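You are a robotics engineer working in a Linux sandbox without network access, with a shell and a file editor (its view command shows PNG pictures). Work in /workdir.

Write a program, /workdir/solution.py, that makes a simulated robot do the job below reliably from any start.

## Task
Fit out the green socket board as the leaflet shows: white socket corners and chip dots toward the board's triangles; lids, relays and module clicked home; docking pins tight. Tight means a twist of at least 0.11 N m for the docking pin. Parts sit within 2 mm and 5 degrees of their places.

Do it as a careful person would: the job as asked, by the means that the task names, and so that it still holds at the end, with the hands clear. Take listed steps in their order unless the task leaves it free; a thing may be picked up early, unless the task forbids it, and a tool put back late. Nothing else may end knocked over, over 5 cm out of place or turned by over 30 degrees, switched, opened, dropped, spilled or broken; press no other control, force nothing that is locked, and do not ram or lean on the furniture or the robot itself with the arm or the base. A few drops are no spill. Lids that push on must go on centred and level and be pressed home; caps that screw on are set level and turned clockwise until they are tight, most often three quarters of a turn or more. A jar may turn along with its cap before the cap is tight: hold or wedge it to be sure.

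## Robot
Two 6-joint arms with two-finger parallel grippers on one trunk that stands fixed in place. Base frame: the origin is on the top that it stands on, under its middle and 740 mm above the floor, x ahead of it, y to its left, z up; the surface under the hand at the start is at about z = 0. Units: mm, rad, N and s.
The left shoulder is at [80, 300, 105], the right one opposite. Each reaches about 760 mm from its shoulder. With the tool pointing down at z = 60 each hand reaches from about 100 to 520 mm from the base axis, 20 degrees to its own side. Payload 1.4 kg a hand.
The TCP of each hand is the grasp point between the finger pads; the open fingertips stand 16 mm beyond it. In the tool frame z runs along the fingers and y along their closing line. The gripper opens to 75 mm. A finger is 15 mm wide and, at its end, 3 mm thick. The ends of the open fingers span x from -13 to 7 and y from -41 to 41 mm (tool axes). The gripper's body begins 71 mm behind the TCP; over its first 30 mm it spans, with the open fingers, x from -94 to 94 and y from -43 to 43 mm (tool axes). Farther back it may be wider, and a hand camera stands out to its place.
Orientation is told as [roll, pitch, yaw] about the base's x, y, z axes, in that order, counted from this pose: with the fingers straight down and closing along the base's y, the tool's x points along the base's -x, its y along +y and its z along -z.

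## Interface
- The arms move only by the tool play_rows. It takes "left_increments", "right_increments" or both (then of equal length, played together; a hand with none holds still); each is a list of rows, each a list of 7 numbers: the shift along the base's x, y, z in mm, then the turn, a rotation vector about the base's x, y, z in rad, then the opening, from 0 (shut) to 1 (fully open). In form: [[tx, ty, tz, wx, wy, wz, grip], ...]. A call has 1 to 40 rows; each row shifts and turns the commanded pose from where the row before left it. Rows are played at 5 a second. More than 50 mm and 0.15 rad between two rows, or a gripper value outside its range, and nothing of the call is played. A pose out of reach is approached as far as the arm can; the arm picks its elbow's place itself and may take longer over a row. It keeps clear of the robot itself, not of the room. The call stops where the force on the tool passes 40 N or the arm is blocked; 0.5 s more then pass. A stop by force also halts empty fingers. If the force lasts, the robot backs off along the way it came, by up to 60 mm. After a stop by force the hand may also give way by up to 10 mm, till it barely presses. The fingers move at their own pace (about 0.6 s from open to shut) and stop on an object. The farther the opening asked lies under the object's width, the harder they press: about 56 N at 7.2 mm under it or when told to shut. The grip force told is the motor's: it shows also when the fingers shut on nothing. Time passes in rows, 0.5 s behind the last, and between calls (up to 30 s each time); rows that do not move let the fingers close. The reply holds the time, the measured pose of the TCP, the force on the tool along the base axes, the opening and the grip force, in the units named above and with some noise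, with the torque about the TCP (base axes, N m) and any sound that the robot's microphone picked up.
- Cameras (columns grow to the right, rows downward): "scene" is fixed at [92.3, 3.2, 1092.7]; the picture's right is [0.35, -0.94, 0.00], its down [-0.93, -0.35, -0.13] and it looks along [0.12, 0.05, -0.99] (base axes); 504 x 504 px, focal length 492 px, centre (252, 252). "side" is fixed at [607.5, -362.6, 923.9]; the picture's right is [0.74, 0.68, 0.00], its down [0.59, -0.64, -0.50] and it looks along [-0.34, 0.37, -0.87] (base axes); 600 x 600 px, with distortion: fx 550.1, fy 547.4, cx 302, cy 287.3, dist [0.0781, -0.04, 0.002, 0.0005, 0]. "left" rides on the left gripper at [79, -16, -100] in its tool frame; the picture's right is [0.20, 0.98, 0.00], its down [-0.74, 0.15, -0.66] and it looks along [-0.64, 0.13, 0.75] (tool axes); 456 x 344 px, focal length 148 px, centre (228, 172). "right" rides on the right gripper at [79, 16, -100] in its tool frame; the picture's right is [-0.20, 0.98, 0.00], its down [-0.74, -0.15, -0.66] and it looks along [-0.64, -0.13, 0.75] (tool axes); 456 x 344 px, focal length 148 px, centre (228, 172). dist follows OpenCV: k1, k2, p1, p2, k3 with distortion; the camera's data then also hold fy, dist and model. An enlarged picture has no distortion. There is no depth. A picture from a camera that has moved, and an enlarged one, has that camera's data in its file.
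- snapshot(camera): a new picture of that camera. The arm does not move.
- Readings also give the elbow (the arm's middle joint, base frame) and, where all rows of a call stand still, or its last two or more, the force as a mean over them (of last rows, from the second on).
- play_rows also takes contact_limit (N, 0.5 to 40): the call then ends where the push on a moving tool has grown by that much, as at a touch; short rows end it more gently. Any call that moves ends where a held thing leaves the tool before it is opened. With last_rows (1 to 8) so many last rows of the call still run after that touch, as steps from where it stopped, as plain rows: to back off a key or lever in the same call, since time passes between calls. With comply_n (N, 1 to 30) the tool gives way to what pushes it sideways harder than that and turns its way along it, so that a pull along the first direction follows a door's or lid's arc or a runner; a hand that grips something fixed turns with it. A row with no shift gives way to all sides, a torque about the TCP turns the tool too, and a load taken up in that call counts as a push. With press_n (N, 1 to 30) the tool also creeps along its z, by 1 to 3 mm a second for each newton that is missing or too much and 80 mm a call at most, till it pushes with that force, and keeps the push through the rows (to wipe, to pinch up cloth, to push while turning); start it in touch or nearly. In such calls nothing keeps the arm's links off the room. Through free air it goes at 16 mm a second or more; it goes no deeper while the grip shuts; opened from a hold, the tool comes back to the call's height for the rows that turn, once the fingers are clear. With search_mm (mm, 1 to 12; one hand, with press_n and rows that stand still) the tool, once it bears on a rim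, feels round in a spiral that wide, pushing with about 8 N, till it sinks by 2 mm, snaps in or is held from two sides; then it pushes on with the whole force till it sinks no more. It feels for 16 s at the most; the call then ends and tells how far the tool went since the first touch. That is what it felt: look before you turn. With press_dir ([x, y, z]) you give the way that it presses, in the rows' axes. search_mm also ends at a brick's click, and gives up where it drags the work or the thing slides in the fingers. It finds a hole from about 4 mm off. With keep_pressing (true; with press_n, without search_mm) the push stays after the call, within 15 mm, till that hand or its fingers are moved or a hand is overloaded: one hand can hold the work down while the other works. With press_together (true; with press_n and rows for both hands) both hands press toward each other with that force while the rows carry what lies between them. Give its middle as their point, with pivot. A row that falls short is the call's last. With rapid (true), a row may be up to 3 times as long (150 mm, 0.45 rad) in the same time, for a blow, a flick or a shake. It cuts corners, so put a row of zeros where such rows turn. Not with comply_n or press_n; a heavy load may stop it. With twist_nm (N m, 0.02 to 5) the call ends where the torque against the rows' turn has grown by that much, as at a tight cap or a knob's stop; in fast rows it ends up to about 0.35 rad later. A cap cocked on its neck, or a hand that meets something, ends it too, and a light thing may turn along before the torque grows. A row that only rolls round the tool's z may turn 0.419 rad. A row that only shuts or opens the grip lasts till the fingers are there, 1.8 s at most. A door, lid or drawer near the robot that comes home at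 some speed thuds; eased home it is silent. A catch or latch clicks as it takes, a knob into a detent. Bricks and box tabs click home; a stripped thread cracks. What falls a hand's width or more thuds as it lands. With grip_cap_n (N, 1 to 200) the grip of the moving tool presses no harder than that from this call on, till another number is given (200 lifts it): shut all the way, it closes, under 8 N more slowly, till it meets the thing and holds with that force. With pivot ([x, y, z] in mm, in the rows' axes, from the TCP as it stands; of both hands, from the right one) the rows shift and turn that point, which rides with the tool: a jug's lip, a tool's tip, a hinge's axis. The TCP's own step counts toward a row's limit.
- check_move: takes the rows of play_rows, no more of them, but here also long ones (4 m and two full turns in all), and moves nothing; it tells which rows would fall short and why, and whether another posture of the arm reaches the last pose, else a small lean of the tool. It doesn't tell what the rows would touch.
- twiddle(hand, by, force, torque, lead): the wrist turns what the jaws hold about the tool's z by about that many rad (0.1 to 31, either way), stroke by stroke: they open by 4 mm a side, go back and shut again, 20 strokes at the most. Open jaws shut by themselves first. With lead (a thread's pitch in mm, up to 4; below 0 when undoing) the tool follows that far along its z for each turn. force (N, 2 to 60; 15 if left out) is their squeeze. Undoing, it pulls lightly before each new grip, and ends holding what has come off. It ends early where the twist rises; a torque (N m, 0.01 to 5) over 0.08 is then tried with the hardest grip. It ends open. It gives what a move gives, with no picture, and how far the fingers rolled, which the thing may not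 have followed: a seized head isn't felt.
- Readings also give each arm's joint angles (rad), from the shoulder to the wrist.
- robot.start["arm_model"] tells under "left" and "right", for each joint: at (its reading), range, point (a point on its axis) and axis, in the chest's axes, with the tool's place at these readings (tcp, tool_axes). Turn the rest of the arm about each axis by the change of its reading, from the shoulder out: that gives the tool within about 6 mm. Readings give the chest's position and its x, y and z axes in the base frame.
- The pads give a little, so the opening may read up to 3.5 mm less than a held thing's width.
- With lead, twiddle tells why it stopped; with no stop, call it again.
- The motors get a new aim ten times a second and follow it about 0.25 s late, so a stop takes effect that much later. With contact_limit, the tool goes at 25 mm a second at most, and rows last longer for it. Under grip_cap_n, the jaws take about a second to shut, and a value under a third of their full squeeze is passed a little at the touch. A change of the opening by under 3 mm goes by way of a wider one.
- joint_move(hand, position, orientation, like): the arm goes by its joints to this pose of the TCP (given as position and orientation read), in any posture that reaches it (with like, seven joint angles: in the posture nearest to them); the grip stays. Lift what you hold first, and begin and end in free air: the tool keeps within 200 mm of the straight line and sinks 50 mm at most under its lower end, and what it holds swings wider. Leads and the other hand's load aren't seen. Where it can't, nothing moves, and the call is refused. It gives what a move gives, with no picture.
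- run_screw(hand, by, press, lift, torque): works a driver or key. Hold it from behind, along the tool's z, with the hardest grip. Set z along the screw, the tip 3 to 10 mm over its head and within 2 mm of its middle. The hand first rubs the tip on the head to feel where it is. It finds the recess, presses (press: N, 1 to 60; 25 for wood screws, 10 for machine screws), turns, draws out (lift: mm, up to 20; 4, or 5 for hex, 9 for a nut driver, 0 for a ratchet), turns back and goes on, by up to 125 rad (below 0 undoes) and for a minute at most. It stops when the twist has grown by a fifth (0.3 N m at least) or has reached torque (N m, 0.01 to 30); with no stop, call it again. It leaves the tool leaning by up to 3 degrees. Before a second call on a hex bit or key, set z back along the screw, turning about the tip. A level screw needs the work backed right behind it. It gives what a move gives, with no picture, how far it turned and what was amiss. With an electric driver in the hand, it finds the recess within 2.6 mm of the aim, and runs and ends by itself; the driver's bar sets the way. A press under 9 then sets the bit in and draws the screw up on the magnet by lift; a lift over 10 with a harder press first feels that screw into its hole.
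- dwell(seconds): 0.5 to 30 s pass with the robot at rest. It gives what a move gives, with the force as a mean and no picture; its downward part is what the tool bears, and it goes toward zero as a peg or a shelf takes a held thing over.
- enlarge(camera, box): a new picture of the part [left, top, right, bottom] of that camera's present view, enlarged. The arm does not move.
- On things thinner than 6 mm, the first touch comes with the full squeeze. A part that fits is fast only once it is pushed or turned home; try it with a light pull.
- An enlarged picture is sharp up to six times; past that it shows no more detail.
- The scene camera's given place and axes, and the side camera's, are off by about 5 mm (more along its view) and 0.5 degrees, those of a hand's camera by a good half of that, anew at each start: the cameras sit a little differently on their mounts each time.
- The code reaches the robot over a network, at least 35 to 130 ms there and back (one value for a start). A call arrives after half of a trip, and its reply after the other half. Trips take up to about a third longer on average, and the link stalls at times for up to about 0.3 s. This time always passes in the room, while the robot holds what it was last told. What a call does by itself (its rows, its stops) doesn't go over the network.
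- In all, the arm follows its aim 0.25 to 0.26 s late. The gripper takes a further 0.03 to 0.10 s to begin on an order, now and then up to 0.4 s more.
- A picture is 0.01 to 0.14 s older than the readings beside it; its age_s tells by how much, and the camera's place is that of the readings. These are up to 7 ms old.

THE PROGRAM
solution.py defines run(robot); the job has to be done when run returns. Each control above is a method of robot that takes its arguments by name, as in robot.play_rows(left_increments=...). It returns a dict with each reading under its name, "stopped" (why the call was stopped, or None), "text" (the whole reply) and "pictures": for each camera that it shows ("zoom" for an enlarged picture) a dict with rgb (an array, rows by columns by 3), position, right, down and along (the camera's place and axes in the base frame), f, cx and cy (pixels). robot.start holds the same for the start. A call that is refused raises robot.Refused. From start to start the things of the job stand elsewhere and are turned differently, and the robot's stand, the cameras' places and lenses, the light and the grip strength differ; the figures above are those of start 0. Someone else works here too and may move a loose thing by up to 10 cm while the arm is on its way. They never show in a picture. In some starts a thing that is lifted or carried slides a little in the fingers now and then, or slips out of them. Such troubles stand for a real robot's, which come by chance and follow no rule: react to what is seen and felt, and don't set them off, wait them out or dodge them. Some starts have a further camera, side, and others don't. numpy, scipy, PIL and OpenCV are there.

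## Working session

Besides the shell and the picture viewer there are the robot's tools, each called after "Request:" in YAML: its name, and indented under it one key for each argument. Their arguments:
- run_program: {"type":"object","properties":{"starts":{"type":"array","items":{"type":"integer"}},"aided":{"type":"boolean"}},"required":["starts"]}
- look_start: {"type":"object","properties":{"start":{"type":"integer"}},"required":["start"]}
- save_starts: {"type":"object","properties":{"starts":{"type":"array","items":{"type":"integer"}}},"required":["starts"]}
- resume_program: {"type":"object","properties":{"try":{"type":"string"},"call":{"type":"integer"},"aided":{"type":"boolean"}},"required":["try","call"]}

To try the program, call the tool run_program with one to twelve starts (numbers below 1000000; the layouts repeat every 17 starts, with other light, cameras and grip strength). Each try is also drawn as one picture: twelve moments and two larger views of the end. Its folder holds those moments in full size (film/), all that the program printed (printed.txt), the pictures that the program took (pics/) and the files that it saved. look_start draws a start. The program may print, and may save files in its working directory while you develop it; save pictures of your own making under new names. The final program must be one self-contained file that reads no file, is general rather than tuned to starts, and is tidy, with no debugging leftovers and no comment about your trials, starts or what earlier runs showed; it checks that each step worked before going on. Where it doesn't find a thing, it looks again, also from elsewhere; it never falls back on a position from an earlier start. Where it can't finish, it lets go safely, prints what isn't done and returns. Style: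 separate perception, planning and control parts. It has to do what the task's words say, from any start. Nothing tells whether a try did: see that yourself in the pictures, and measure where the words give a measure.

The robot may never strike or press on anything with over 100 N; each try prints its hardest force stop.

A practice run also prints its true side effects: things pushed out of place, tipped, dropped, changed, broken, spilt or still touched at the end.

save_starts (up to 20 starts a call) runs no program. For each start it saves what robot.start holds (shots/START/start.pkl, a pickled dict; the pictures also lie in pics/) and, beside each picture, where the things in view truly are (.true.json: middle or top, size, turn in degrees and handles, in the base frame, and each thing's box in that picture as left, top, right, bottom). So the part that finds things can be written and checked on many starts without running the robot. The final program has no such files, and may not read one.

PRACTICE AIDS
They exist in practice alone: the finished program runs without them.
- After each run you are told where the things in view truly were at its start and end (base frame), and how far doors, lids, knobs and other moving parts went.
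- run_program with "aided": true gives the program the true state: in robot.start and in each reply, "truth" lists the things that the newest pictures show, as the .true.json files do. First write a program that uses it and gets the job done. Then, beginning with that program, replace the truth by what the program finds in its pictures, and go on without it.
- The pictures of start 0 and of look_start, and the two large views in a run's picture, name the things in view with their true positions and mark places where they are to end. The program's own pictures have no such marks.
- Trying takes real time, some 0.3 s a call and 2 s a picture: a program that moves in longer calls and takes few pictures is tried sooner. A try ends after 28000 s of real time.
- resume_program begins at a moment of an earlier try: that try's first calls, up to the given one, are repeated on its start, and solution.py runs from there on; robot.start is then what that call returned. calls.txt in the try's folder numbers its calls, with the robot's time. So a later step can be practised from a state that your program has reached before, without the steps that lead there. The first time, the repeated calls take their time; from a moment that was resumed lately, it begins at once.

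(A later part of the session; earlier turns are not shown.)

```bash
cd /workdir && cat src/76_skills.py src/78_screwing.py
```

```text
# ======================================================================
# Control: handling parts
# ======================================================================

class Handling:
    """Takes parts up, sets them down and passes them from hand to hand."""

    SEEN = 0.42     # the least support of a fit that is believed

    def __init__(self, hands):
        self.hands, self.bench = hands, hands.bench

    def _sight_resting(self, arm, part, place):
        """The pose of a part that should rest at `place`, as a close-up shows it; None if it is not there."""
        kind, bench = part.kind, self.bench
        view, camera = arm.look(part.middle, kind.radius + 22)
        screens = [arm.fingers()] + [(solid, frame, -0.5) for solid, frame, _ in bench.fixtures + bench.carriers()]
        rest = replace(bench, parts=[other for other in bench.parts if other is not part], phantoms=[])
        fit = fit_resting(kind, place, view, camera, screens + rest.screens(), 10)
        if kind.sides or fit.support < 0.55:
            other = recognise(kind, part.middle, view, camera, screens, rest)
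            if other is not None and other.evidence > fit.evidence + 0.06 * fit.length:
                fit = other
        if fit.support < self.SEEN or not has_paint(kind, fit.pose, view, camera) or not rest.has_room_for(Part(kind, fit.pose)):
            return None
        return keyed(kind, fit.pose, view, camera)

    def pick(self, part, access):
        """Take a part, and lift it unless it is on its seat; returns the arm, or None if it lies otherwise than planned."""
        arm, place = self.hands.arms[access.side], access.place
        self.hands.park(self.hands.other(arm))
        arm.opening = access.opening
        self.hands.travel(arm, access.clear)
        for _ in range(2):
            arm.stand()
            seen = self._sight_resting(arm, part, place)
            if seen is None:
                self.bench.parts.remove(part)
                self.bench.phantoms.append(part)
                raise Setback(f"the {part.kind.name} is not where it was")
            seen = nearest_alike(part.kind, seen, place)
            if (gap(seen, access.place) > np.array([8, 9 * DEG])).any():
                part.pose, part.doubt = seen, 2.0
                return None
            fix, miss, place = seen @ inverse(access.place), gap(arm.pose, seen @ inverse(access.place) @ access.clear)[0], seen
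            if miss < 0.5 * (access.opening - access.grasp.width) - 1:
                break
            arm.line(fix @ access.clear)
        arm.line(fix @ access.lifted, 8)
        arm.settle(fix @ access.lifted)
        arm.line(fix @ access.tool, 4)
        arm.settle(fix @ access.tool, tries=2)
        if gap(arm.pose, fix @ access.tool)[0] > 3 or not arm.take(part, place, access.grasp.width):
            arm.let_go(access.opening)
            arm.line(fix @ access.clear, 6)
            raise Setback(f"the {arm.side} hand did not get hold of the {part.kind.name}")
        self.bench.parts.remove(part)
        if not access.mounts:
            arm.line(fix @ access.lifted, 4)
            arm.line(fix @ access.clear)
        arm.check_hold()
        return arm

    def set_down(self, arm, access):
        self.hands.travel(arm, access.clear)
        arm.check_hold()
        tool = access.place @ inverse(arm.hold)
        arm.line(shifted(tool, EZ * 5))
        arm.settle(shifted(tool, EZ * 5))
        arm.nudge(-EZ * (arm.pose[2, 3] - tool[2, 3] + 3.5), 2, may_stop=True)
        arm.ease()
        part = arm.let_go(access.opening)
        part.pose, part.doubt = access.place, 2.0
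        self.bench.parts.append(part)
        self.leave(arm, access)

    @staticmethod
    def leave(arm, access):
        """Draw the open hand back from a part, the way that it came."""
        start = arm.pose
        arm.line(shifted(start, access.lifted[:3, 3] - access.tool[:3, 3]), 5)
        arm.line(shifted(start, access.clear[:3, 3] - access.tool[:3, 3]))

    def hand_over(self, giver, handover):
        """Pass the held part to the other hand; returns that arm."""
        taker, part, grasp = self.hands.other(giver), giver.part, handover.grasp
        self.hands.park(taker)
        self.hands.travel(giver, handover.place @ inverse(giver.hold))
        giver.check_hold()
        giver.settle(handover.place @ inverse(giver.hold))
        place, taker.opening = giver.held_pose, grasp.width + 2 * HANDOVER_GAP
        self.hands.travel(taker, backed(place @ grasp.tool, BACK_OFF))
        taker.stand()
        for distance in (24, 16, 0):
            view, camera = taker.look(transform(place, part.kind.middle), part.kind.radius + 15)
            fit = search_shape(part.kind.shape, place, spread(2.5, 1 * DEG), view, camera, 8, [taker.fingers(), giver.fingers()])
            if fit.support < 0.35:
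                break
            place = fit.pose
            taker.line(backed(place @ grasp.tool, distance), 4)
            taker.settle(backed(place @ grasp.tool, distance))
        if fit.support < 0.35 or not taker.take(part, place, grasp.width):
            self.draw_back(taker, grasp.width)
            raise Setback(f"the {taker.side} hand could not take over the {part.kind.name}")
        self.draw_back(giver, giver.grip_width)
        taker.check_hold()
        self.hands.park(giver)
        return taker

    @staticmethod
    def draw_back(arm, width):
        arm.let_go(width + 2 * HANDOVER_GAP)
        arm.line(backed(arm.pose, BACK_OFF), 6)


class Mounting:
    """Puts a held part into its seat, guided by close-ups that show both the part and the board."""

    AIMS = [(0, 0), (0, 0), (0, 0), (0.9, 0), (-0.9, 0), (0, 0.9), (0, -0.9)]   # along and across the line of sight
    HEIGHTS = [4.5, 3.6, 3.0, 2.6, 2.4]     # over the seat's mouth, while the part is aligned
    PRESS, SEARCH = 26.0, 8.0

    def __init__(self, hands):
        self.hands, self.link, self.bench = hands, hands.link, hands.bench

    def sight_board(self, arm, view, camera, screens, reach):
        """What carries the board, as recorded, to where this hand's picture shows it."""
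        fit = fit_board(self.bench.board, view, camera, [arm.fingers(), *screens, *self.bench.screens()], reach)
        if fit.support < 0.4 and reach < 10:
            return self.sight_board(arm, view, camera, screens, 10)
        if fit.support < 0.4:
            raise Setback("the board is not where it was")
        return fit.pose @ inverse(self.bench.board)

    def _mounted_screens(self, fix):
        bodies = [(BOARD_SHAPE, self.bench.board, 0.0), *self.bench.screens()]
        return [(shape, fix @ place, -0.5) for shape, place, _ in bodies]

    def _measure(self, arm, place, reach=0):
        """Update the hold, and tell where the seat truly is."""
        kind = arm.part.kind
        view, camera = arm.look((transform(arm.held_pose, kind.middle) + place[:3, 3]) / 2, kind.radius + 22)
        seen = arm.update_hold(view, camera, self._mounted_screens(np.eye(4)), (reach, 8))
        return self.sight_board(arm, view, camera, [(kind.screen, seen, 0.7)], reach) @ place

    def _height(self, arm, place):
        goal = self._measure(arm, place)
        return arm.held_pose[2, 3] - goal[2, 3]

    def _align(self, arm, place, aim):
        """Bring the part down to just over its seat's mouth; returns the pose that it is to go into."""
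        along = unit(arm.sight * [1, 1, 0])
        offset = aim[0] * along + aim[1] * np.cross(EZ, along)
        for number, height in enumerate(self.HEIGHTS):
            goal = shifted(self._measure(arm, place, 0 if number else 5), offset)
            shift, spin = difference(arm.held_pose, shifted(goal, EZ * (arm.part.kind.plug + height)))
            tilted, askew = np.hypot(*spin[:2]) > (1.6 if number else 0.6) * DEG, abs(spin[2]) > 0.7 * DEG
            if number and np.hypot(*shift[:2]) < 0.4 + 0.1 * number and not tilted and not askew:
                break
            arm.line(nudged(arm.held_pose, np.append(shift, spin * [tilted, tilted, askew])) @ inverse(arm.hold), 3)
        return goal

    @staticmethod
    def _lower(arm, goal):
        """Go straight down until the part should bear on its seat."""
        shift = goal[:3, 3] - arm.held_pose[:3, 3]
        depth = 0.7 - shift[2] - (PIN_ENTRY - 1.5 if arm.part.kind is PIN else 0)
        depths = np.linspace(0.3, depth, math.ceil(depth / 1.5) + 1)
        arm.visit([shifted(arm.pose, [*shift[:2], -z]) for z in depths], may_stop=True)

    def _click_home(self, arm, goal, place, search):
        """Tells whether the part was heard to click or seen to be pressed all the way home."""
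        clicks, kind = self.link.clicks, arm.part.kind
        self._lower(arm, goal)
        if self.link.clicks > clicks:
            return True
        over_mouth = self._height(arm, place) - kind.plug
        arm.press(self.PRESS, **search)
        if self.link.clicks > clicks:
            return True
        shift = difference(self._measure(arm, place), arm.held_pose)[0]
        if shift[2] < (1.2 if kind is LID else 2.0) and np.hypot(*shift[:2]) < 2.5:
            return True
        if kind is not LID and abs(over_mouth) < 3:
            arm.correct_height(0.7 * over_mouth)
        return False

    def _slide_home(self, arm, goal, place, search):
        """Tells whether the part was seen to go into its seat."""
        kind = arm.part.kind
        inside = kind.plug - (0.8 if kind is PIN else 1.6 if kind is CHIP else 2.5)
        self._lower(arm, goal)
        height = self._height(arm, place)
        if height > inside and search and kind not in (PIN, CHIP):
            arm.press(self.PRESS / 2, **search)
            height = self._height(arm, place)
        if height < inside and kind is not PIN and arm.nudge(-EZ * 3, 1.5, may_stop=True):
            arm.nudge(EZ * 3, may_stop=True)
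        return height < inside

    def _comes_free(self, arm, place):
        """Lift the part off its seat, unless a light pull shows that it is fast."""
        for pulls in range(1, 5):
            arm.nudge(EZ * 3.5, 2, may_stop=True)
            height = self._height(arm, place)
            if height > arm.part.kind.plug + 1:
                return True
            if height < arm.part.kind.plug - 3.5 and (arm.load < -8 or pulls == 4):
                arm.press(self.PRESS / 2)
                return False
        return True

    def _stays(self, arm, seat, place):
        """Tells whether a part that was taken on its seat is home there; if not, lifts it free."""
        goal = self._measure(arm, place, 5)
        shift = difference(goal, arm.held_pose)[0]
        if np.hypot(*shift[:2]) < 2.5:
            if (seat.kind is PIN and shift[2] < PIN_ENTRY + 1) or (seat.clicks and self._click_home(arm, goal, place, {})):
                return True
        return not self._comes_free(arm, place)

    def _insert(self, arm, seat, place, clear):
        """Try until the part is in its seat."""
        home = self._click_home if seat.clicks else self._slide_home
        for number, aim in enumerate(self.AIMS):
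            goal = self._align(arm, place, aim)
            if home(arm, goal, place, {"search_mm": self.SEARCH} if number else {}) or not self._comes_free(arm, place):
                return
        arm.line(clear)
        if seat.kind is LID:    # the chip under it may stand high
            seat.under.reopen()
        raise Setback(f"the {seat.name} does not go in")

    def _check_seated(self, arm, part, seat, place):
        kind = seat.kind
        arm.stand()
        view, camera = arm.look(transform(place, kind.middle), kind.radius + 22)
        fix = self.sight_board(arm, view, camera, [(kind.screen, shifted(place, EZ * 2), 2.5)], 4)
        fit = fit_seated(kind, fix @ place, view, camera, [arm.fingers(), *self._mounted_screens(fix)])
        if fit.support < 0.35 or (gap(fit.pose, fix @ place) > np.array([2.2, 4 * DEG])).any():
            part.pose = inverse(fix) @ fit.pose
            raise Setback(f"the {seat.name} does not sit in its place")

    def mount(self, arm, seat, access, on_seat=False):
        """Bring the held part to its seat, unless it was taken there, put it in and let go of it."""
        place, clicks = nearest_alike(seat.kind, self.bench.board @ seat.place, access.place), self.link.clicks
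        if not on_seat:
            self.hands.travel(arm, access.clear)
            arm.line(access.lifted, 8)
            arm.stand()
        if not (on_seat and self._stays(arm, seat, place)):
            self._insert(arm, seat, place, access.clear)
        sure = seat.kind is PIN or (seat.clicks and self.link.clicks > clicks)
        if seat.kind is PIN:
            Screwing(self, seat).stroke(arm, arm.pose, arm.held_pose[:3, 3])
        arm.ease()
        part = arm.let_go(access.opening)
        part.pose = place
        try:
            if sure:
                seat.fill(part, place)
            Handling.leave(arm, access)
            if not sure:
                self._check_seated(arm, part, seat, place)
                seat.fill(part, place)
        finally:
            self.bench.parts.append(part)


class Screwing:
    """Turns a docking pin that stands in its bush down its thread until it is tight."""

    GRIP, TWIST = 35.0, 0.22    # N and N m: the fingers slip at well over this twist, and well under what strips the thread
    OPENING, STEP, PITCH = 32.0, 0.13, 1.0
    STROKES = 30

    def __init__(self, mounting, seat):
        self.mounting, self.hands, self.bench = mounting, mounting.hands, mounting.bench
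        self.seat, self.place = seat, self.bench.board @ seat.place
        self.clutter = Clutter(self.bench.bodies([seat.part]))

    def _arc(self, arm, tool, axis, direction):
        """The poses through which the tool can turn about the pin, until something is in the way."""
        mover, poses = Mover(arm.model, self.clutter, self.OPENING), []
        for angle in np.arange(1, 48) * self.STEP * direction:
            turned = pose(axis) @ turn(EZ, angle) @ pose(-axis) @ tool
            if not mover.fits(turned, -1.0) or arm.model.actual.margin(turned) < 0.12:
                break
            poses.append(turned)
        return poses

    @staticmethod
    def _grip_pose(goal, height, yaw):
        """The upright tool round the collar of a pin that stands this high over its seat."""
        return pose(goal[:3, 3] + EZ * (height + PIN.floor + 0.5 + TIP), rotation(EZ * yaw) @ TOOL_DOWN)

    def _approach(self):
        """Bring the arm that has the longest strokes to just over the pin; returns that arm."""
        options = [(self._arc(arm, self._grip_pose(self.place, 0, yaw), self.place[:3, 3], -1), arm)
                   for arm in self.hands.arms.values() for yaw in np.arange(12) * 30 * DEG]
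        arc, arm = max(options, key=lambda option: len(option[0]) + 6 * (gap(option[1].pose, self.place)[0] < 120))
        if len(arc) < 3:
            raise Setback(f"no hand can turn the {self.seat.name}")
        self.hands.park(self.hands.other(arm))
        arm.opening = self.OPENING
        self.hands.travel(arm, shifted(arc[len(arc) // 2], EZ * 62))
        arm.stand()
        return arm

    def stroke(self, arm, tool, axis):
        """Turn clockwise as far as the hand can go; tells the angle, and whether the twist stopped it."""
        arc = self._arc(arm, tool, axis, -1)
        sinking = np.linspace(0.6, 0.6 + len(arc) * self.STEP * self.PITCH / (2 * math.pi), len(arc))
        before = arm.pose
        free = not arc or arm.visit([shifted(turned, -EZ * z) for turned, z in zip(arc, sinking)], may_stop=True, twist_nm=self.TWIST)
        return -yaw_of(arm.pose @ inverse(before)) % (2 * math.pi), not free

    def _sight(self, arm, height):
        """The seat's true pose, and how high over it the pin stands."""
        view, camera = arm.look(self.place[:3, 3] + EZ * 25, 50)
        fix = self.mounting.sight_board(arm, view, camera, [(PIN.screen, shifted(self.place, EZ * height), 2.0)], 4)
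        goal = fix @ self.place
        fit = search_shape(PIN.shape, shifted(goal, EZ * height), spread([0.4, 0.4, 2], [3 * DEG, 3 * DEG, 0.1 * DEG]),
                           view, camera, 5, [arm.fingers(), (BOARD_SHAPE, fix @ self.bench.board, -0.3)])
        if fit.support < 0.4 or fit.pose[2, 2] < math.cos(8 * DEG):
            self.seat.reopen()
            raise Setback(f"the {self.seat.name} does not stand in its bush")
        return goal, float(np.clip(fit.pose[2, 3] - goal[2, 3], 0, PIN.plug))

    def _tighten(self, arm):
        height, stops = PIN_ENTRY, 0
        for _ in range(self.STROKES):
            goal, height = self._sight(arm, height)
            if stops >= 2 and height < 1.2:
                return
            tool = self._grip_pose(goal, height, yaw_of(pose(axes=arm.pose[:3, :3] @ TOOL_DOWN)))
            arc = [tool] + self._arc(arm, tool, goal[:3, 3], 1)
            arm.line(tool, 5)
            arm.visit(arc)
            arm.settle(arc[-1])
            arm.set_opening(0, grip_cap_n=self.GRIP)
            if abs(arm.width - 19) > 2.5:
                raise Setback(f"the {arm.side} hand did not get hold of the {self.seat.name}")
            angle, stopped = self.stroke(arm, arc[-1], goal[:3, 3])
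            stops = stops + 1 if stopped and (not stops or angle < 1.6) else int(stopped)
            arm.set_opening(self.OPENING, may_stop=True)
        raise Setback(f"the {self.seat.name} is not yet tight")

    def run(self):
        arm = self._approach()
        try:
            self._tighten(arm)
            self.seat.finished = True
        finally:
            arm.set_opening(self.OPENING, may_stop=True, grip_cap_n=200)
            arm.nudge(EZ * max(0, 100 - arm.pose[2, 3]), 10)
```

```bash
cd /workdir && cat src/80_job.py exp/dbg.py cfg.py build.py
```

```text
# ======================================================================
# The job
# ======================================================================

class Impasse(Setback):
    """As things lie, there is no way to go on with a step."""


@dataclass
class Step:
    """One step of the leaflet, and how it has gone so far."""
    seats: list
    tries: int = 14
    failed: list = field(default_factory=list)  # picks that came to nothing
    staged: bool = False                        # whether a part has been set down to be taken anew

    @property
    def ready(self):
        return [seat for seat in self.seats if seat.ready]

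    @property
    def kind(self):
        return self.seats[0].kind


class Job:
    """Works through the leaflet. After any setback it frees the hands, looks again and plans anew."""

    ROUNDS = 3
    EASES = Ease(), Ease(1.5), Ease(1.5, False), Ease(1.5, False, (16 * DEG, -16 * DEG, 24 * DEG, -24 * DEG))

    def __init__(self, robot):
        self.bench = Bench()
        self.hands = Hands(Link(robot), self.bench)
        self.survey, self.handling, self.mounting = Survey(self.hands), Handling(self.hands), Mounting(self.hands)
        self.leaflet = leaflet_steps()

    @property
    def seats(self):
        return [seat for seats in self.leaflet for seat in seats]

    def planner(self, part, seat, ease=Ease()):
        return Planner(self.bench, self.hands.models, self.hands.allows, part, seat, ease)

    def choose(self, step):
        """A loose part, a seat for it, and the pick that starts it on its way there."""
        planners = {pair: self.planner(*pair) for pair in itertools.product(self.bench.loose(step.kind), step.ready)}
        pairs = [pair for pair in planners if planners[pair].on_seat] or planners
        costs = {pair: getattr(planners[pair].straight(step.failed), "cost", 20.0) for pair in pairs}

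        def total(pair):
            return costs[pair] * 1.01 + sum(cost for other, cost in costs.items() if not set(other) & set(pair))

        for may_stage, ease in itertools.product([False] * step.staged + [True], self.EASES):
            for part, seat in sorted(costs, key=total):
                access = self.planner(part, seat, ease).pick(step.failed, may_stage)
                if access is not None:
                    return part, seat, access
        if not step.failed:
            raise Impasse(f"no hand can get the {step.kind.name} to its seat")
        step.failed.clear()
        return self.choose(step)

    def advance(self, step):
        """Bring a part to one of the step's seats, or to a spot from which it can get there."""
        for _ in range(3):
            part, seat, access = self.choose(step)
            step.failed.append(access)
            arm = self.handling.pick(part, access)
            if arm is not None and access.mounts:
                self.mounting.mount(arm, seat, access, on_seat=True)
            elif arm is not None:
                self.carry(arm, seat, step)
            step.failed.pop()
            if arm is not None:
                return

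    def carry(self, arm, seat, step):
        while arm.part is not None:
            ways = (self.planner(arm.part, seat, ease).onward(arm.side, arm.grasp) for ease in (Ease(0.8), Ease(2.0, False)))
            way = next(filter(None, ways), None)
            if way is None:
                raise Setback(f"the {seat.kind.name} cannot get to its seat as it is held")
            if isinstance(way, Handover):
                arm = self.handling.hand_over(arm, way)
            elif way.mounts:
                self.mounting.mount(arm, seat, way)
            else:
                self.handling.set_down(arm, way)
                step.staged = True

    def free_hands(self):
        """Set down what the hands hold, and lift them clear of the table."""
        for arm in self.hands.arms.values():
            if arm.part is None:
                arm.set_opening(max(arm.opening, arm.width + 4.5), may_stop=True)
            if arm.pose[2, 3] < 75:
                arm.nudge(EZ * min(75 - arm.pose[2, 3], 45), 8, may_stop=True)
        for arm in self.hands.arms.values():
            if arm.part is not None:
                self.hands.park(self.hands.other(arm))
                access = self.planner(arm.part, Seat("", arm.part.kind, np.eye(4)), Ease(1.0)).anywhere(arm.side, arm.grasp)
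                if access is None:
                    raise Setback(f"there is no place to set the {arm.part.kind.name} down")
                self.handling.set_down(arm, access)

    def attempt(self, step):
        step.tries -= 1
        self.free_hands()
        self.survey.refresh()
        if all(seat.part is None for seat in step.ready):
            self.survey.find(step.kind)
            if not self.bench.loose(step.kind):
                step.tries = 0
                raise Setback(f"no {step.kind.name} is to be found")
            try:
                self.advance(step)
            except Impasse:
                step.tries -= 4
                self.survey.reconsider(step.kind)
                raise
        for seat in step.ready:
            if seat.part is not None:
                Screwing(self.mounting, seat).run()

    def work(self):
        """Always take up the first step that can go on; then see that all that was mounted is still there."""
        steps = [Step(seats) for seats in self.leaflet]
        while step := next((step for step in steps if step.ready and step.tries > 0), None):
            try:
                self.attempt(step)
            except Setback as setback:
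                print(f"Setback: {setback}.")
        self.free_hands()
        filled = [seat for seat in self.seats if seat.finished]
        self.survey.inspect([seat for seat in filled if all(other.under is not seat for other in filled)])

    def prepare(self):
        self.survey.find_board()
        for arm in self.hands.arms.values():
            Calibration(self.hands, arm).run()
        self.survey.first_look()

    def run(self):
        try:
            self.prepare()
            for _ in range(self.ROUNDS):
                if not all(seat.finished for seat in self.seats):
                    self.work()
        except Setback as setback:
            print(f"Gave up: {setback}.")
        undone = [seat.name for seat in self.seats if not seat.finished]
        print("Not done: " + ", ".join(undone) + "." if undone else "The board is fitted out.")


def run(robot):
    Job(robot).run()
# ---- dev trace (appended by build.py) ----
import time,os,sys,pickle,traceback,functools
from PIL import Image
_T=open('trace.txt','w',buffering=1); NC=[0]; T0=time.time(); DEPTH=[0]; JOB=[None]
def tr(*a): _T.write(f'{NC[0]:4d} '+' '*DEPTH[0]+' '.join(map(str,a))+'\n')
def f1(x,n=1): return '['+' '.join(f'{v:.{n}f}' for v in np.ravel(x))+']'
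def dd(a,b): s,r=difference(a,b); return f1(s,1)+f1(r/DEG,1)
_print=print
def print(*a): tr('PRINT',*a); _print(NC[0],*a)
class Cap(Exception): pass
_call=Link.call; LOOK=[None,[]]
def flush():
    if LOOK[0] is not None and LOOK[1]:
        view,cam,n=LOOK[0]; im=cv2.resize(view.rgb,None,fx=1.5,fy=1.5,interpolation=cv2.INTER_CUBIC)
        for k,(tag,shape,place,scr) in enumerate(LOOK[1]):
            o=Outline(view,cam,shape,place,scr)
            for u in np.round((o.pixels+.5)*1.5-.5).astype(int): im[max(0,u[1]):u[1]+2,max(0,u[0]):u[0]+1]=[(255,0,255),(255,255,0),(0,255,255)][k%3]
        Image.fromarray(im).save(f'o{n:04d}_{LOOK[1][0][0]}.jpg',quality=82)
    LOOK[0]=None; LOOK[1]=[]
def call(self,control,**a):
    NC[0]+=1
    if NC[0]>CFG.get('cap',2300): tr('CAP'); raise Cap()
    r=_call(self,control,**a)
    if control=='play_rows':
        x={k:v for k,v in r.items() if not k.startswith(('left_','right_','chest','stops so','stopped in')) and 'joints allow' not in k and k not in('t','stopped','text','pictures','truth')}
        if r['stopped'] or x: tr('  !!',r['stopped'] or '',x or '')
    return r
Link.call=call
_look=Arm.look
def look(self,*a):
    flush(); v,c=_look(self,*a); LOOK[0]=(v,c,NC[0]); return v,c
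Arm.look=look
def _fit(name,shape,scr,guess):
    f=globals()[name]
    @functools.wraps(f)
    def g(*a,**k):
        r=f(*a,**k)
        if r is not None and LOOK[0] is not None and sys._getframe(1).f_code.co_name not in('fit_resting','fit_held','fit_board','find_slab','recognise'):
            LOOK[1].append((name[-5:].strip('_'),shape(a),r.pose,scr(a))); tr(f'  {name} {r.support:.2f} len {r.length:.0f}',dd(guess(a),r.pose) if guess else nearest_axis(r.pose[2,:3]))
        return r
    globals()[name]=g
_fit('fit_resting',lambda a:a[0].shape,lambda a:a[4],lambda a:a[1])
_fit('recognise',lambda a:a[0].shape,lambda a:a[4],None)
_fit('fit_held',lambda a:a[0].shape,lambda a:a[5],lambda a:a[2]@a[1])
_fit('fit_seated',lambda a:a[0].shape,lambda a:a[4],lambda a:a[1])
_fit('fit_board',lambda a:BOARD_SHAPE,lambda a:a[3],lambda a:a[0])
_fit('search_shape',lambda a:a[0],lambda a:a[6] if len(a)>6 else [],lambda a:a[1])
def show(x):
    if isinstance(x,Access): return f'Acc({x.side} w{x.grasp.width} gap{(x.opening-x.grasp.width)/2:.0f} lean{math.degrees(math.acos(min(1,-x.tool[2,2]))):.0f} at{f1(x.place[:3,3],0)} c{x.cost:.1f}{" mounts"*x.mounts})'
    if isinstance(x,Handover): return f'Handover(w{x.grasp.width} c{x.cost:.1f})'
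    if isinstance(x,Part): return f'{x.kind.name}{f1(x.middle,0)}{"" if x.up==UP else x.up}'
    if isinstance(x,(Seat,Kind)): return x.name
    if isinstance(x,Arm): return x.side
    if isinstance(x,Step): return f'{x.seats[0].kind.name} tries {x.tries} failed {len(x.failed)}'
    if isinstance(x,(list,tuple)): return '('+', '.join(map(show,x))+')'
    if isinstance(x,np.ndarray): return f1(x[:3,3] if x.shape==(4,4) else x) if x.size<=16 else f'{len(x)} pts'
    if isinstance(x,float): return f'{x:.2f}'
    return str(x) if isinstance(x,(bool,int,str,type(None),np.bool_)) else ''
def watch(cls,*names,after=None,quiet=False):
    for name in names:
        def make(f,name):
            def g(self,*a,**k):
                t=time.process_time()
                if not quiet: tr(name,*map(show,a)); DEPTH[0]+=1
                try: r=f(self,*a,**k)
                except Setback as e: tr('SETBACK',e); raise
                finally: DEPTH[0]-=not quiet
                t=time.process_time()-t
                if quiet or after or (r is not None and show(r)) or t>8: tr('=',name,show(r),after(self,a,r) if after else '',f'cpu {t:.0f}s' if t>3 else '')
                return r
            return g
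        setattr(cls,name,make(getattr(cls,name),name))
def force(arm): return f'F{f1(arm.reading("contact_force"),0)} w{arm.width}'
watch(Job,'choose','attempt'); watch(Handling,'pick','set_down','hand_over'); watch(Mounting,'mount','_insert'); watch(Survey,'_look_at')
watch(Mounting,'_measure',quiet=True,after=lambda s,a,r:'OFF '+dd(r,a[0].held_pose)+' '+force(a[0]))
watch(Mounting,'_click_home','_slide_home','_comes_free',quiet=True,after=lambda s,a,r:f're {a[0].range_error:.1f} '+force(a[0]))
watch(Arm,'press',quiet=True,after=lambda s,a,r:force(s))
_lg=Arm.let_go
def let_go(self,o):
    f=sys._getframe(1)
    if f.f_code.co_name=='mount':
        M=f.f_locals['self']; h=self.hold; g=M._measure(self,f.f_locals['place']); s_,r=difference(g,self.held_pose); al=unit(self.sight*[1,1,0])
        tr(f'SEATED {self.part.kind.name} along {s_@al:.1f} across {s_@np.cross(EZ,al):.1f} h {s_[2]:.1f} re {self.range_error:.1f} sz {self.sight[2]:.2f}',f1(r/DEG),force(self)); self.hold=h
    return _lg(self,o)
Arm.let_go=let_go
_al=Hands.allows
def allows(self,tools):
    n=NC[0]; r=_al(self,tools)
    if not r and NC[0]>n: tr('refused',{s:f1(p[-1][:3,3],0) for s,p in tools.items()})
    return r
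Hands.allows=allows
watch(Arm,'take',quiet=True,after=lambda s,a,r:force(s))
watch(Screwing,'_approach'); watch(Survey,'reconsider'); watch(Mounting,'_stays'); watch(Screwing,'stroke',quiet=True,after=lambda s,a,r:f'tq {a[0].reading("wrist_torque")[2]} '+force(a[0])); watch(Screwing,'_sight',quiet=True)
_det=Mover._detours
def det(self,*a): tr('DETOURS'); return _det(self,*a)
Mover._detours=det
def drawmap(t,bench,name):
    im=(np.exp(t.logarithms)).clip(0,255).astype(np.uint8).copy(); im[~t.seen]=im[~t.seen]//3+np.array([50,0,50],np.uint8)
    for bodies,c in ((bench.bodies(strangers=False),(255,255,0)),(bench.strangers,(255,0,255))):
        for solid,f,g in bodies:
            P=transform(f,solid.corners); P=P[P[:,2]<P[:,2].min()+1] if c[1]==0 else P
            cv2.polylines(im,[cv2.convexHull(np.round(t.cells(P)[:,::-1]).astype(np.int32))],True,c,1)
    Image.fromarray(im[::-1,::-1]).save(name,quality=85)
_discover=discover
def discover(finders,bench):
    n=len(bench.parts); r=_discover(finders,bench)
    if len(bench.parts)>n: tr('found',*map(show,bench.parts[n:]),'| missing',[k.name for k in KINDS if bench.missing(k)>0],'spare',len(r))
    elif any(bench.missing(k)>0 for k in KINDS): tr('missing',[k.name for k in KINDS if bench.missing(k)>0])
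    for k,F in enumerate(finders): drawmap(F.table,bench,f'm{NC[0]:04d}_{k}.jpg')
    return r
_still=PartFinder.still_there
def still(self,p):
    r=_still(self,p)
    if not r: tr('GONE',show(p))
    return r
PartFinder.still_there=still
watch(PartFinder,'has_left',quiet=True,after=lambda s,a,r:show(a[0])+' %.2f %.2f'%(s.paint(a[0].kind)[s.table.cover([(a[0].kind.core,a[0].pose,0.)])].mean(),s.fit(a[0].kind,a[0].pose,s.screens(a[0].middle,[a[0]])).support))
_hp=has_paint
def has_paint(*a):
    r=_hp(*a)
    if not r: tr('NO PAINT')
    return r
watch(Bench,'move_board',quiet=True,after=lambda s,a,r:f1(s.board[:2,3]))
def save(job):
    b,h,S=job.bench,job.hands,job.survey; first=S.first
    small=type('M',(),{})
    D=dict(nc=NC[0],start=START[0],board=b.board,tray=b.tray,fixtures=b.fixtures,strangers=b.strangers,hidden=S.hidden,blind=S.blind_spots,camera=S.camera,
      parts=[(KINDS.index(p.kind),p.pose,p.doubt,p.mounted) for p in b.parts],seats=[[b.parts.index(s.part) if s.part else None for s in st] for st in job.leaflet],
      arms={s:(a.model.errors,a.opening) for s,a in h.arms.items()})
    for k in ('fixtures','strangers','hidden'): D[k]=[(so.corners.reshape(2,-1,3),f,g) for so,f,g in D[k]]
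    if not os.path.exists('first.pkl'): pickle.dump((first.logarithms.astype(np.float16),first.seen),open('first.pkl','wb'))
    if len(glob.glob('state*.pkl')): D['start']=None
    pickle.dump(D,open(f'state{NC[0]}.pkl','wb')); tr('STATE',NC[0],'t',h.link.readings['t'],'real %.0f cpu %.0f'%(time.time()-T0,time.process_time()))
import glob; START=[None]
_refresh=Survey.refresh
def refresh(self):
    if not any(a.part for a in self.hands.arms.values()) and sys._getframe(1).f_code.co_name=='attempt': save(JOB[0])
    return _refresh(self)
Survey.refresh=refresh
def load(robot,path):
    D=pickle.load(open(path,'rb')); d=os.path.dirname(path); now=robot.start
    START[0]=next(x for x in (pickle.load(open(p,'rb'))['start'] for p in glob.glob(d+'/state*.pkl')) if x)
    class R: start=START[0]
    job=Job(R); job.hands.link.robot=robot; job.hands.link.readings=now if 'left_position' in now else robot.dwell(seconds=.5); b,S=job.bench,job.survey; NC[0]=D['nc']
    for k in ('fixtures','strangers','hidden'): D[k]=[(Solid('',*c),f,g) for c,f,g in D[k]]
    b.board,b.tray,b.fixtures,b.strangers,S.hidden,S.blind_spots,S.camera=[D[k] for k in('board','tray','fixtures','strangers','hidden','blind','camera')]
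    b.parts=[Part(KINDS[k],*x) for k,*x in D['parts']]; S.first=type('M',(),{})(); S.first.logarithms,S.first.seen=pickle.load(open(d+'/first.pkl','rb'))
    for st,ix in zip(job.leaflet,D['seats']):
        for s,i in zip(st,ix): s.part=None if i is None else b.parts[i]; s.finished=i is not None
    for s,a in job.hands.arms.items(): a.model.set_errors(D['arms'][s][0]); a.opening=D['arms'][s][1]
    job.prepare=lambda:None
    return job
CFG={}
if os.path.exists('/workdir/cfg.py'): exec(open('/workdir/cfg.py').read())
def run(robot):
    if robot.start.get('t',0)>1 or 'arm_model' not in robot.start: job=load(robot,CFG['state'])
    else: START[0]=robot.start; job=Job(robot)
    JOB[0]=job
    if 'skip' in CFG: job.leaflet=[st for k,st in enumerate(job.leaflet) if k not in CFG['skip']]
    if 'hook' in CFG: CFG['hook'](job)
    try: job.run()
    except Cap: _print('CAPPED')
    except BaseException: tr(traceback.format_exc()); raise
    finally: flush(); _print('calls',NC[0],'t',job.hands.link.readings['t'],'real %.0f cpu %.0f'%(time.time()-T0,time.process_time()))
CFG={}
import sys,glob
parts=[open(f).read() for f in sorted(glob.glob('/workdir/src/*.py'))]
open('/workdir/lib.py','w').write(''.join(parts))
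extra=''.join('\n\n'+open(f).read() for f in sys.argv[1:])
open('/workdir/solution.py','w').write(''.join(parts)+extra)
```

```bash
cd /workdir && cat exp/cu.py ed.py; ls runs | tail -30; grep -n "mount\|_measure\|fit_held\|fit_seated\|SEATED\|SETBACK\|take" runs/032_start44/trace.txt | awk '{print}' | grep -n "" | sed -n '95,150p' | cut -c1-170
```

```text
from tools import *
import json,os,functools
@functools.lru_cache(2)
def start_of(d): return next(x for x in (pickle.load(open(p,'rb'))['start'] for p in glob.glob(d+'/state*.pkl')) if x)
def state(d,n):
    ks=sorted(int(p.split('state')[-1][:-4]) for p in glob.glob(d+'/state*.pkl')); k=max([x for x in ks if x<=n] or ks[:1])
    D=pickle.load(open(f'{d}/state{k}.pkl','rb')); b=Bench()
    for key in ('fixtures','strangers'): setattr(b,key,[(Solid('',*c),f,g) for c,f,g in D[key]])
    b.board,b.tray=D['board'],D['tray']; b.parts=[Part(KINDS[k],*x) for k,*x in D['parts']]
    models={s:ArmModel(start_of(d),s) for s in OTHER}
    for s in models: models[s].set_errors(D['arms'][s][0])
    return b,models
@functools.lru_cache(4)
def picmap(d):
    calls=[int(l.split()[0]) for l in open(d+'/calls.txt') if l.split()[-1]=='enlarge']
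    return dict(zip(calls,sorted(int(os.path.basename(p).split('_')[0]) for p in glob.glob(d+'/pics/*_zoom.png'))))
def closeup(d,n,side):
    b,models=state(d,n); m=models[side]; n=picmap(d)[n]
    p=json.load(open(f'{d}/pics/{n:03d}_zoom.json')); p['rgb']=np.array(Image.open(f'{d}/pics/{n:03d}_zoom.png').convert('RGB')); v=View(p)
    q=m.nominal.solve(v.frame@inverse(m.given_mount)); tool=m.actual.chain(q)[0]
    return b,v,tool@m.mount,tool
def edit(p,*pairs):
    p=p if '/' in p else __import__('glob').glob('/workdir/src/'+p+'*')[0]
    s=open(p).read()
    for a,b in pairs:
        assert s.count(a)==1,(p,a,s.count(a))
        s=s.replace(a,b)
    open(p,'w').write(s)
022_start0
022_start3
023_start0
024_start3
024_start4
025_start34
025_start37
025_start38
025_start39
025_start41
025_start43
029_start43
030_start18
030_start19
030_start23
030_start27
030_start28
030_start29
030_start30
030_start38
031_start8
032_start25
032_start31
032_start32
032_start33
032_start38
032_start44
032_start45
032_start46
033_start8
95:297: 510     fit_held 0.78 len 1019 [1.2 -0.2 -1.0][-0.8 0.8 0.4]
96:299: 510  mount right chip on site 1 Acc(right w31 gap6 lean9 at[346 1 32] c0.4 mounts)
97:301: 515      fit_held 0.61 len 851 [-2.8 0.2 -2.7][0.2 1.6 0.3]
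98:303: 515    = _measure [344.7 1.1 29.4] OFF [-1.0 0.9 8.5][0.3 1.3 0.2] F[-4 -7 -2] w30.0 
99:304: 517      fit_held 0.59 len 864 [-0.3 0.2 0.1][-0.1 -0.1 -0.1]
100:306: 517    = _measure [344.8 1.0 29.9] OFF [-1.0 -0.1 7.2][-0.2 0.4 -0.1] F[4 3 1] w30.0 
101:307: 519      fit_held 0.59 len 863 [-0.6 -0.1 0.6][-0.1 0.2 -0.1]
102:309: 519    = _measure [345.1 0.7 29.9] OFF [-1.6 -0.1 7.8][-0.3 0.6 -0.3] F[2 1 -1] w30.0 
103:310: 521      fit_held 0.61 len 849 [0.6 -0.1 -0.4][0.1 0.5 0.2]
104:312: 521    = _measure [346.0 0.1 29.5] OFF [0.7 1.5 8.5][0.0 0.9 -0.1] F[-3 -4 -1] w30.0 
105:313: 523      fit_held 0.61 len 845 [0.6 0.1 -0.5][-0.0 0.5 -0.0]
106:315: 523    = _measure [346.1 -0.2 30.0] OFF [-0.3 -0.1 5.8][-0.2 1.6 -0.1] F[4 4 -0] w30.0 
107:316: 526      fit_held 0.66 len 711 [-1.3 -0.0 1.0][-0.3 0.1 0.1]
108:318: 526    = _measure [345.3 0.6 29.4] OFF [0.6 -1.0 1.4][-0.2 0.1 -0.2] F[-2 -3 -1] w30.0 
109:320: 529     fit_held 0.65 len 701 [-1.2 0.0 1.1][0.3 0.2 0.3]
110:322: 529   = _measure [345.3 0.7 29.4] OFF [-0.0 -0.3 2.1][0.3 0.1 0.2] F[-3 -3 -1] w30.0 
111:323: 529   SEATED chip along 0.0 across -0.3 h 2.1 re 0.0 sz -0.69 [0.3 0.1 0.2] F[-3 -3 -1] w30.0
112:325: 534     fit_seated 0.51 len 889 [0.3 -0.4 2.3][-7.0 -0.1 -3.8]
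113:326: 534   SETBACK the chip on site 1 does not sit in its place
114:327: 534  SETBACK the chip on site 1 does not sit in its place
115:332: 548  = choose (chip[346 0 33], chip on site 1, Acc(left w31 gap6 lean10 at[346 0 31] c3.1 mounts))  
116:333: 548  pick chip[346 0 33] Acc(left w31 gap6 lean10 at[346 0 31] c3.1 mounts)
117:336: 553   SETBACK the chip is not where it was
118:337: 553  SETBACK the chip is not where it was
119:545:1092  SETBACK no chip is to be found
120:554:1115   = take True F[-1 1 0] w53.9 
121:555:1118     fit_held 0.74 len 1417 [0.0 -0.1 0.6][0.5 -0.1 0.2]
122:557:1118  mount left lid on site 2 Acc(left w55 gap6 lean9 at[346 -83 24] c0.0 mounts)
123:559:1123      fit_held 0.74 len 1242 [-0.5 0.1 0.4][0.2 0.3 0.1]
124:561:1123    = _measure [347.3 -83.4 24.6] OFF [-0.1 -1.2 14.4][0.2 0.3 -0.0] F[0 -1 1] w53.9 
125:562:1125      fit_held 0.73 len 1237 [-0.2 0.0 0.1][-0.0 0.2 0.1]
126:564:1125    = _measure [347.6 -83.3 25.0] OFF [-0.4 0.7 12.5][0.4 0.7 0.2] F[3 -4 0] w53.9 
127:565:1127      fit_held 0.73 len 1237 [0.1 -0.0 -0.0][-0.0 -0.1 -0.1]
128:567:1127    = _measure [347.4 -83.0 24.2] OFF [0.6 -0.3 14.3][0.1 0.4 0.1] F[-6 7 -3] w53.9 
129:568:1129      fit_held 0.73 len 1236 [0.1 0.0 -0.1][0.1 -0.1 0.0]
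130:570:1129    = _measure [347.4 -83.7 25.2] OFF [0.3 0.2 12.4][0.3 0.4 0.2] F[6 -7 2] w53.9 
131:573:1131     fit_held 0.73 len 1203 [0.1 -0.0 -0.0][-0.1 -0.1 -0.1]
132:575:1131   = _measure [347.1 -83.5 24.6] OFF [0.0 0.4 0.2][0.1 0.3 0.1] F[2 -4 1] w53.9 
133:576:1131   SEATED lid along 0.1 across 0.4 h 0.2 re 0.0 sz -0.72 [0.1 0.3 0.1] F[2 -4 1] w53.9
134:585:1159   = take True F[6 -1 3] w31.1 
135:586:1162     fit_held 0.68 len 5435 [0.1 1.1 1.6][0.4 -0.3 -0.1]
136:588:1162  mount left heat sink on site 2 Acc(left w32 gap6 lean8 at[346 -83 33] c0.6 mounts)
137:590:1167      fit_held 0.69 len 4544 [-0.0 -0.1 0.0][-0.2 -0.0 -0.1]
138:592:1167    = _measure [345.8 -84.6 33.9] OFF [-0.5 -0.1 14.2][-0.2 0.1 -0.1] F[0 0 -2] w31.1 
139:593:1169      fit_held 0.69 len 4535 [-0.0 -0.0 0.0][-0.0 0.0 0.0]
140:595:1169    = _measure [346.2 -84.3 33.6] OFF [-0.2 -0.5 14.3][-0.3 0.0 -0.1] F[0 -1 0] w31.1 
141:596:1171      fit_held 0.69 len 4510 [0.0 -0.0 0.0][-0.0 -0.0 -0.0]
142:598:1171    = _measure [346.5 -84.2 33.7] OFF [-0.7 0.1 11.5][-0.2 0.1 -0.1] F[4 -4 1] w31.1 
143:599:1173      fit_held 0.68 len 4500 [-0.0 0.0 -0.0][0.0 0.0 -0.0]
144:601:1173    = _measure [346.7 -83.6 33.7] OFF [-0.4 -0.4 11.5][-0.2 0.0 -0.1] F[2 -1 1] w31.1 
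145:602:1175      fit_held 0.68 len 4245 [0.0 -0.0 -0.1][-0.1 -0.0 -0.1]
146:604:1175    = _measure [347.4 -83.5 33.6] OFF [0.3 -0.1 0.9][-0.1 -0.1 -0.2] F[5 -7 6] w31.1 
147:606:1178     fit_held 0.69 len 4268 [-0.0 -0.0 0.0][-0.0 0.0 -0.0]
148:608:1178   = _measure [346.8 -83.5 33.3] OFF [0.4 -0.2 1.2][-0.2 -0.1 -0.2] F[-5 6 -3] w31.1 
149:609:1178   SEATED heat sink along 0.4 across -0.3 h 1.2 re 0.0 sz -0.72 [-0.2 -0.1 -0.2] F[-5 6 -3] w31.1
150:611:1183     fit_seated 0.72 len 4357 [0.7 -0.1 0.6][0.0 0.0 -0.1]
```

```bash
cd /workdir && cat exp/chipstat.py; cat tools.py | head -30; ls exp; grep -n "chip\|fit_held\|take" runs/032_start45/trace.txt | sed -n '20,70p' | cut -c1-150
```

```text
import glob,re,sys
for f in sorted(glob.glob('runs/0[23]*/trace.txt')):
    L=open(f).read().split('\n'); 
    for i,l in enumerate(L):
        if 'SEATED chip' in l:
            j=i
            while j>0 and '= take True' not in L[j]: j-=1
            held=next(x for x in L[j:] if 'fit_held' in x)
            k=j
            while 'fit_resting' not in L[k]: k-=1
            after=[x for x in L[i:i+6] if 'fit_seated' in x]
            print(f[5:-10],l.split()[0],'rest',L[k].split()[2],'| held',held.split('fit_held')[1].strip(),'|',' '.join(l.split()[3:]).replace('re 0.0 ',''),'|',after[0].split('fit_seated')[1] if after else '')
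import pickle,glob,numpy as np,cv2
from PIL import Image
def sheet(ims,name='/tmp/s.png',n=3,scale=1,labels=None):
    ims=[np.ascontiguousarray(i) for i in ims]
    if scale!=1: ims=[cv2.resize(i,None,fx=scale,fy=scale,interpolation=cv2.INTER_AREA if scale<1 else cv2.INTER_CUBIC) for i in ims]
    h=max(i.shape[0] for i in ims);w=max(i.shape[1] for i in ims)
    n=min(n,len(ims))
    W=np.zeros((h*((len(ims)+n-1)//n),w*n,3),np.uint8)
    for j,i in enumerate(ims):
        if i.ndim==2:i=np.dstack([i]*3)
        i=i.copy()
        if labels is not None: cv2.putText(i,str(labels[j]),(3,14),0,0.5,(255,255,0),1)
        W[(j//n)*h:(j//n)*h+i.shape[0],(j%n)*w:(j%n)*w+i.shape[1]]=i
    Image.fromarray(W).save(name)
def load(n,k=0): return pickle.load(open(sorted(glob.glob(f'/workdir/runs/{n:03d}_*/log.pkl'))[k],'rb'))
from lib import *
def twist_pose(t): return pose(t[:3],rotation(t[3:]))
def rectify(view,T_cam_obj,x0,x1,y0,y1,z,s=5,grid=10):
    xs=np.arange(x0,x1,1/s)+.5/s;ys=np.arange(y1,y0,-1/s)-.5/s
    X,Y=np.meshgrid(xs,ys);P=np.stack([X,Y,np.full_like(X,z)],-1)
    u=view.project(transform(T_cam_obj,P)).astype(np.float32)
    im=cv2.remap(view.rgb,u[...,0],u[...,1],cv2.INTER_CUBIC)
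    if grid:
        o=im.copy()
        for x in range(int(np.ceil(x0/grid))*grid,int(x1)+1,grid):
            c=int(round((x-x0)*s));cv2.line(o,(c,0),(c,im.shape[0]),(255,0,255),1)
        for y in range(int(np.ceil(y0/grid))*grid,int(y1)+1,grid):
            c=int(round((y1-y)*s));cv2.line(o,(0,c),(im.shape[1],c),(255,0,255),1)
        im=cv2.addWeighted(im,.7,o,.3,0)
        for x in range(int(np.ceil(x0/grid))*grid,int(x1)+1,grid): cv2.putText(im,str(x),(int((x-x0)*s)+1,10),0,.35,(255,255,0),1)
b38.py
base0.py
c38.py
cal.py
cal2.py
cal3.py
cal4.py
cal5.py
cams.py
chipstat.py
col.py
cu.py
d43.py
d9.py
dbg.py
e1.py
e2.py
e3.py
e4.py
e5.py
e6.py
fl.py
fr.py
g1.py
h.py
k1.py
k2.py
k3.py
k4.py
k5.py
m_board.py
m_fing.py
m_parts.py
mv.py
mv2.py
mv3.py
mvb.py
near.py
plan1.py
plan2.py
plan3.py
r23.py
r29.py
relstat.py
s0.py
s1.py
seat1.py
slides.py
t1.py
t2.py
t3.py
truthbench.py
v1.py
w1.py
140: 309      fit_held 0.69 len 421 [-0.1 0.1 -0.3][-0.1 -0.0 0.0]
143: 311      fit_held 0.70 len 418 [0.1 -0.0 -0.1][-0.1 -0.1 0.0]
146: 313      fit_held 0.68 len 418 [-0.0 0.0 -0.1][0.1 0.0 -0.0]
149: 315      fit_held 0.67 len 417 [0.0 -0.0 -0.1][-0.1 -0.1 0.0]
152: 317      fit_held 0.67 len 418 [-0.1 0.0 -0.0][0.0 0.1 0.1]
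155: 319      fit_held 0.68 len 414 [-0.2 0.1 0.0][0.2 0.3 -0.0]
160: 321     fit_held 0.62 len 398 [-0.4 -1.2 -1.2][-0.4 0.2 0.1]
217: 431   = take True F[2 0 0] w47.2 
218: 434     fit_held 0.64 len 1863 [-0.1 0.0 -0.0][0.8 -0.2 0.1]
222: 440      fit_held 0.69 len 1616 [-0.6 -0.0 0.7][0.2 0.1 0.1]
225: 442      fit_held 0.70 len 1611 [-0.0 0.0 0.1][0.0 0.1 0.0]
228: 444      fit_held 0.68 len 1600 [0.1 0.0 -0.1][-0.1 -0.0 0.0]
231: 446      fit_held 0.71 len 1601 [-0.1 -0.0 0.1][0.1 0.1 0.1]
234: 448      fit_held 0.68 len 1594 [-0.1 -0.1 0.0][-0.0 0.1 -0.0]
237: 451      fit_held 0.66 len 1570 [-0.0 0.1 0.1][-0.0 0.1 0.2]
241: 454     fit_held 0.67 len 1601 [0.7 0.2 -0.8][-0.6 -0.7 -0.6]
253: 483   = take True F[-0 0 -0] w47.0 
254: 486     fit_held 0.67 len 1865 [0.0 0.0 0.0][0.3 0.2 0.0]
258: 491      fit_held 0.64 len 1615 [-0.2 1.0 0.9][0.1 -0.3 0.3]
261: 493      fit_held 0.62 len 1608 [0.0 0.1 0.1][0.2 0.1 0.1]
264: 495      fit_held 0.64 len 1598 [-0.0 0.0 0.1][-0.1 0.0 -0.1]
267: 497      fit_held 0.65 len 1569 [-0.0 0.8 0.7][0.2 -0.0 0.1]
271: 500     fit_held 0.64 len 1566 [-0.0 0.1 0.1][0.0 -0.1 -0.0]
277: 505 attempt chip tries 14 failed 0
279: 519  choose chip tries 13 failed 0
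280: 529  = choose (chip[219 -234 23], chip on site 2, Acc(right w31 gap6 lean8 at[219 -234 21] c2.3))  
281: 529  pick chip[219 -234 23] Acc(right w31 gap6 lean8 at[219 -234 21] c2.3)
283: 536   = take True F[-2 -0 1] w30.0 
284: 539     fit_held 0.71 len 996 [0.4 -0.4 -1.2][-0.7 -0.5 0.2]
286: 539  mount right chip on site 2 Acc(right w31 gap6 lean9 at[344 -76 32] c0.5 mounts)
287: 543   _insert right chip on site 2 [344.1 -76.5 29.2] [344.0 -77.5 68.7]
288: 544      fit_held 0.76 len 812 [-0.1 0.2 -0.2][0.1 0.1 -0.2]
291: 546      fit_held 0.73 len 805 [0.1 -0.2 0.4][-0.3 0.1 0.2]
294: 548      fit_held 0.74 len 803 [-0.0 -0.2 0.3][-0.3 -0.1 -0.1]
297: 550      fit_held 0.73 len 805 [0.0 -0.1 0.1][-0.1 -0.0 -0.0]
300: 552      fit_held 0.67 len 663 [0.0 -0.9 1.4][0.6 0.7 -0.1]
304: 555     fit_held 0.71 len 760 [-0.0 -0.6 1.1][-0.4 -0.3 0.1]
307: 555   SEATED chip along -0.7 across 0.1 h 3.2 re 0.0 sz -0.89 [-0.4 0.0 0.1] F[-5 -6 -1] w30.0
310: 560 attempt chip tries 13 failed 0
312: 574  choose chip tries 12 failed 0
313: 577  = choose (chip[217 -303 23], chip on site 1, Acc(right w31 gap6 lean8 at[217 -303 21] c2.5))  
314: 577  pick chip[217 -303 23] Acc(right w31 gap6 lean8 at[217 -303 21] c2.5)
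316: 581  choose chip tries 12 failed 0
317: 585  = choose (chip[216 -305 23], chip on site 1, Acc(right w31 gap6 lean8 at[216 -305 21] c2.5))  
318: 585  pick chip[216 -305 23] Acc(right w31 gap6 lean8 at[216 -305 21] c2.5)
320: 595   = take True F[-1 1 -0] w29.9 
321: 598     fit_held 0.82 len 989 [0.4 1.1 -1.8][-0.2 -0.5 -0.1]
323: 598  mount right chip on site 1 Acc(right w31 gap6 lean8 at[343 8 32] c0.5 mounts)
324: 602   _insert right chip on site 1 [343.3 7.5 29.2] [343.2 1.5 68.7]
325: 603      fit_held 0.53 len 808 [-0.1 -1.4 1.1][0.9 0.9 -0.5]
328: 605      fit_held 0.58 len 806 [-0.1 -0.6 0.6][0.3 -0.4 -0.3]
```

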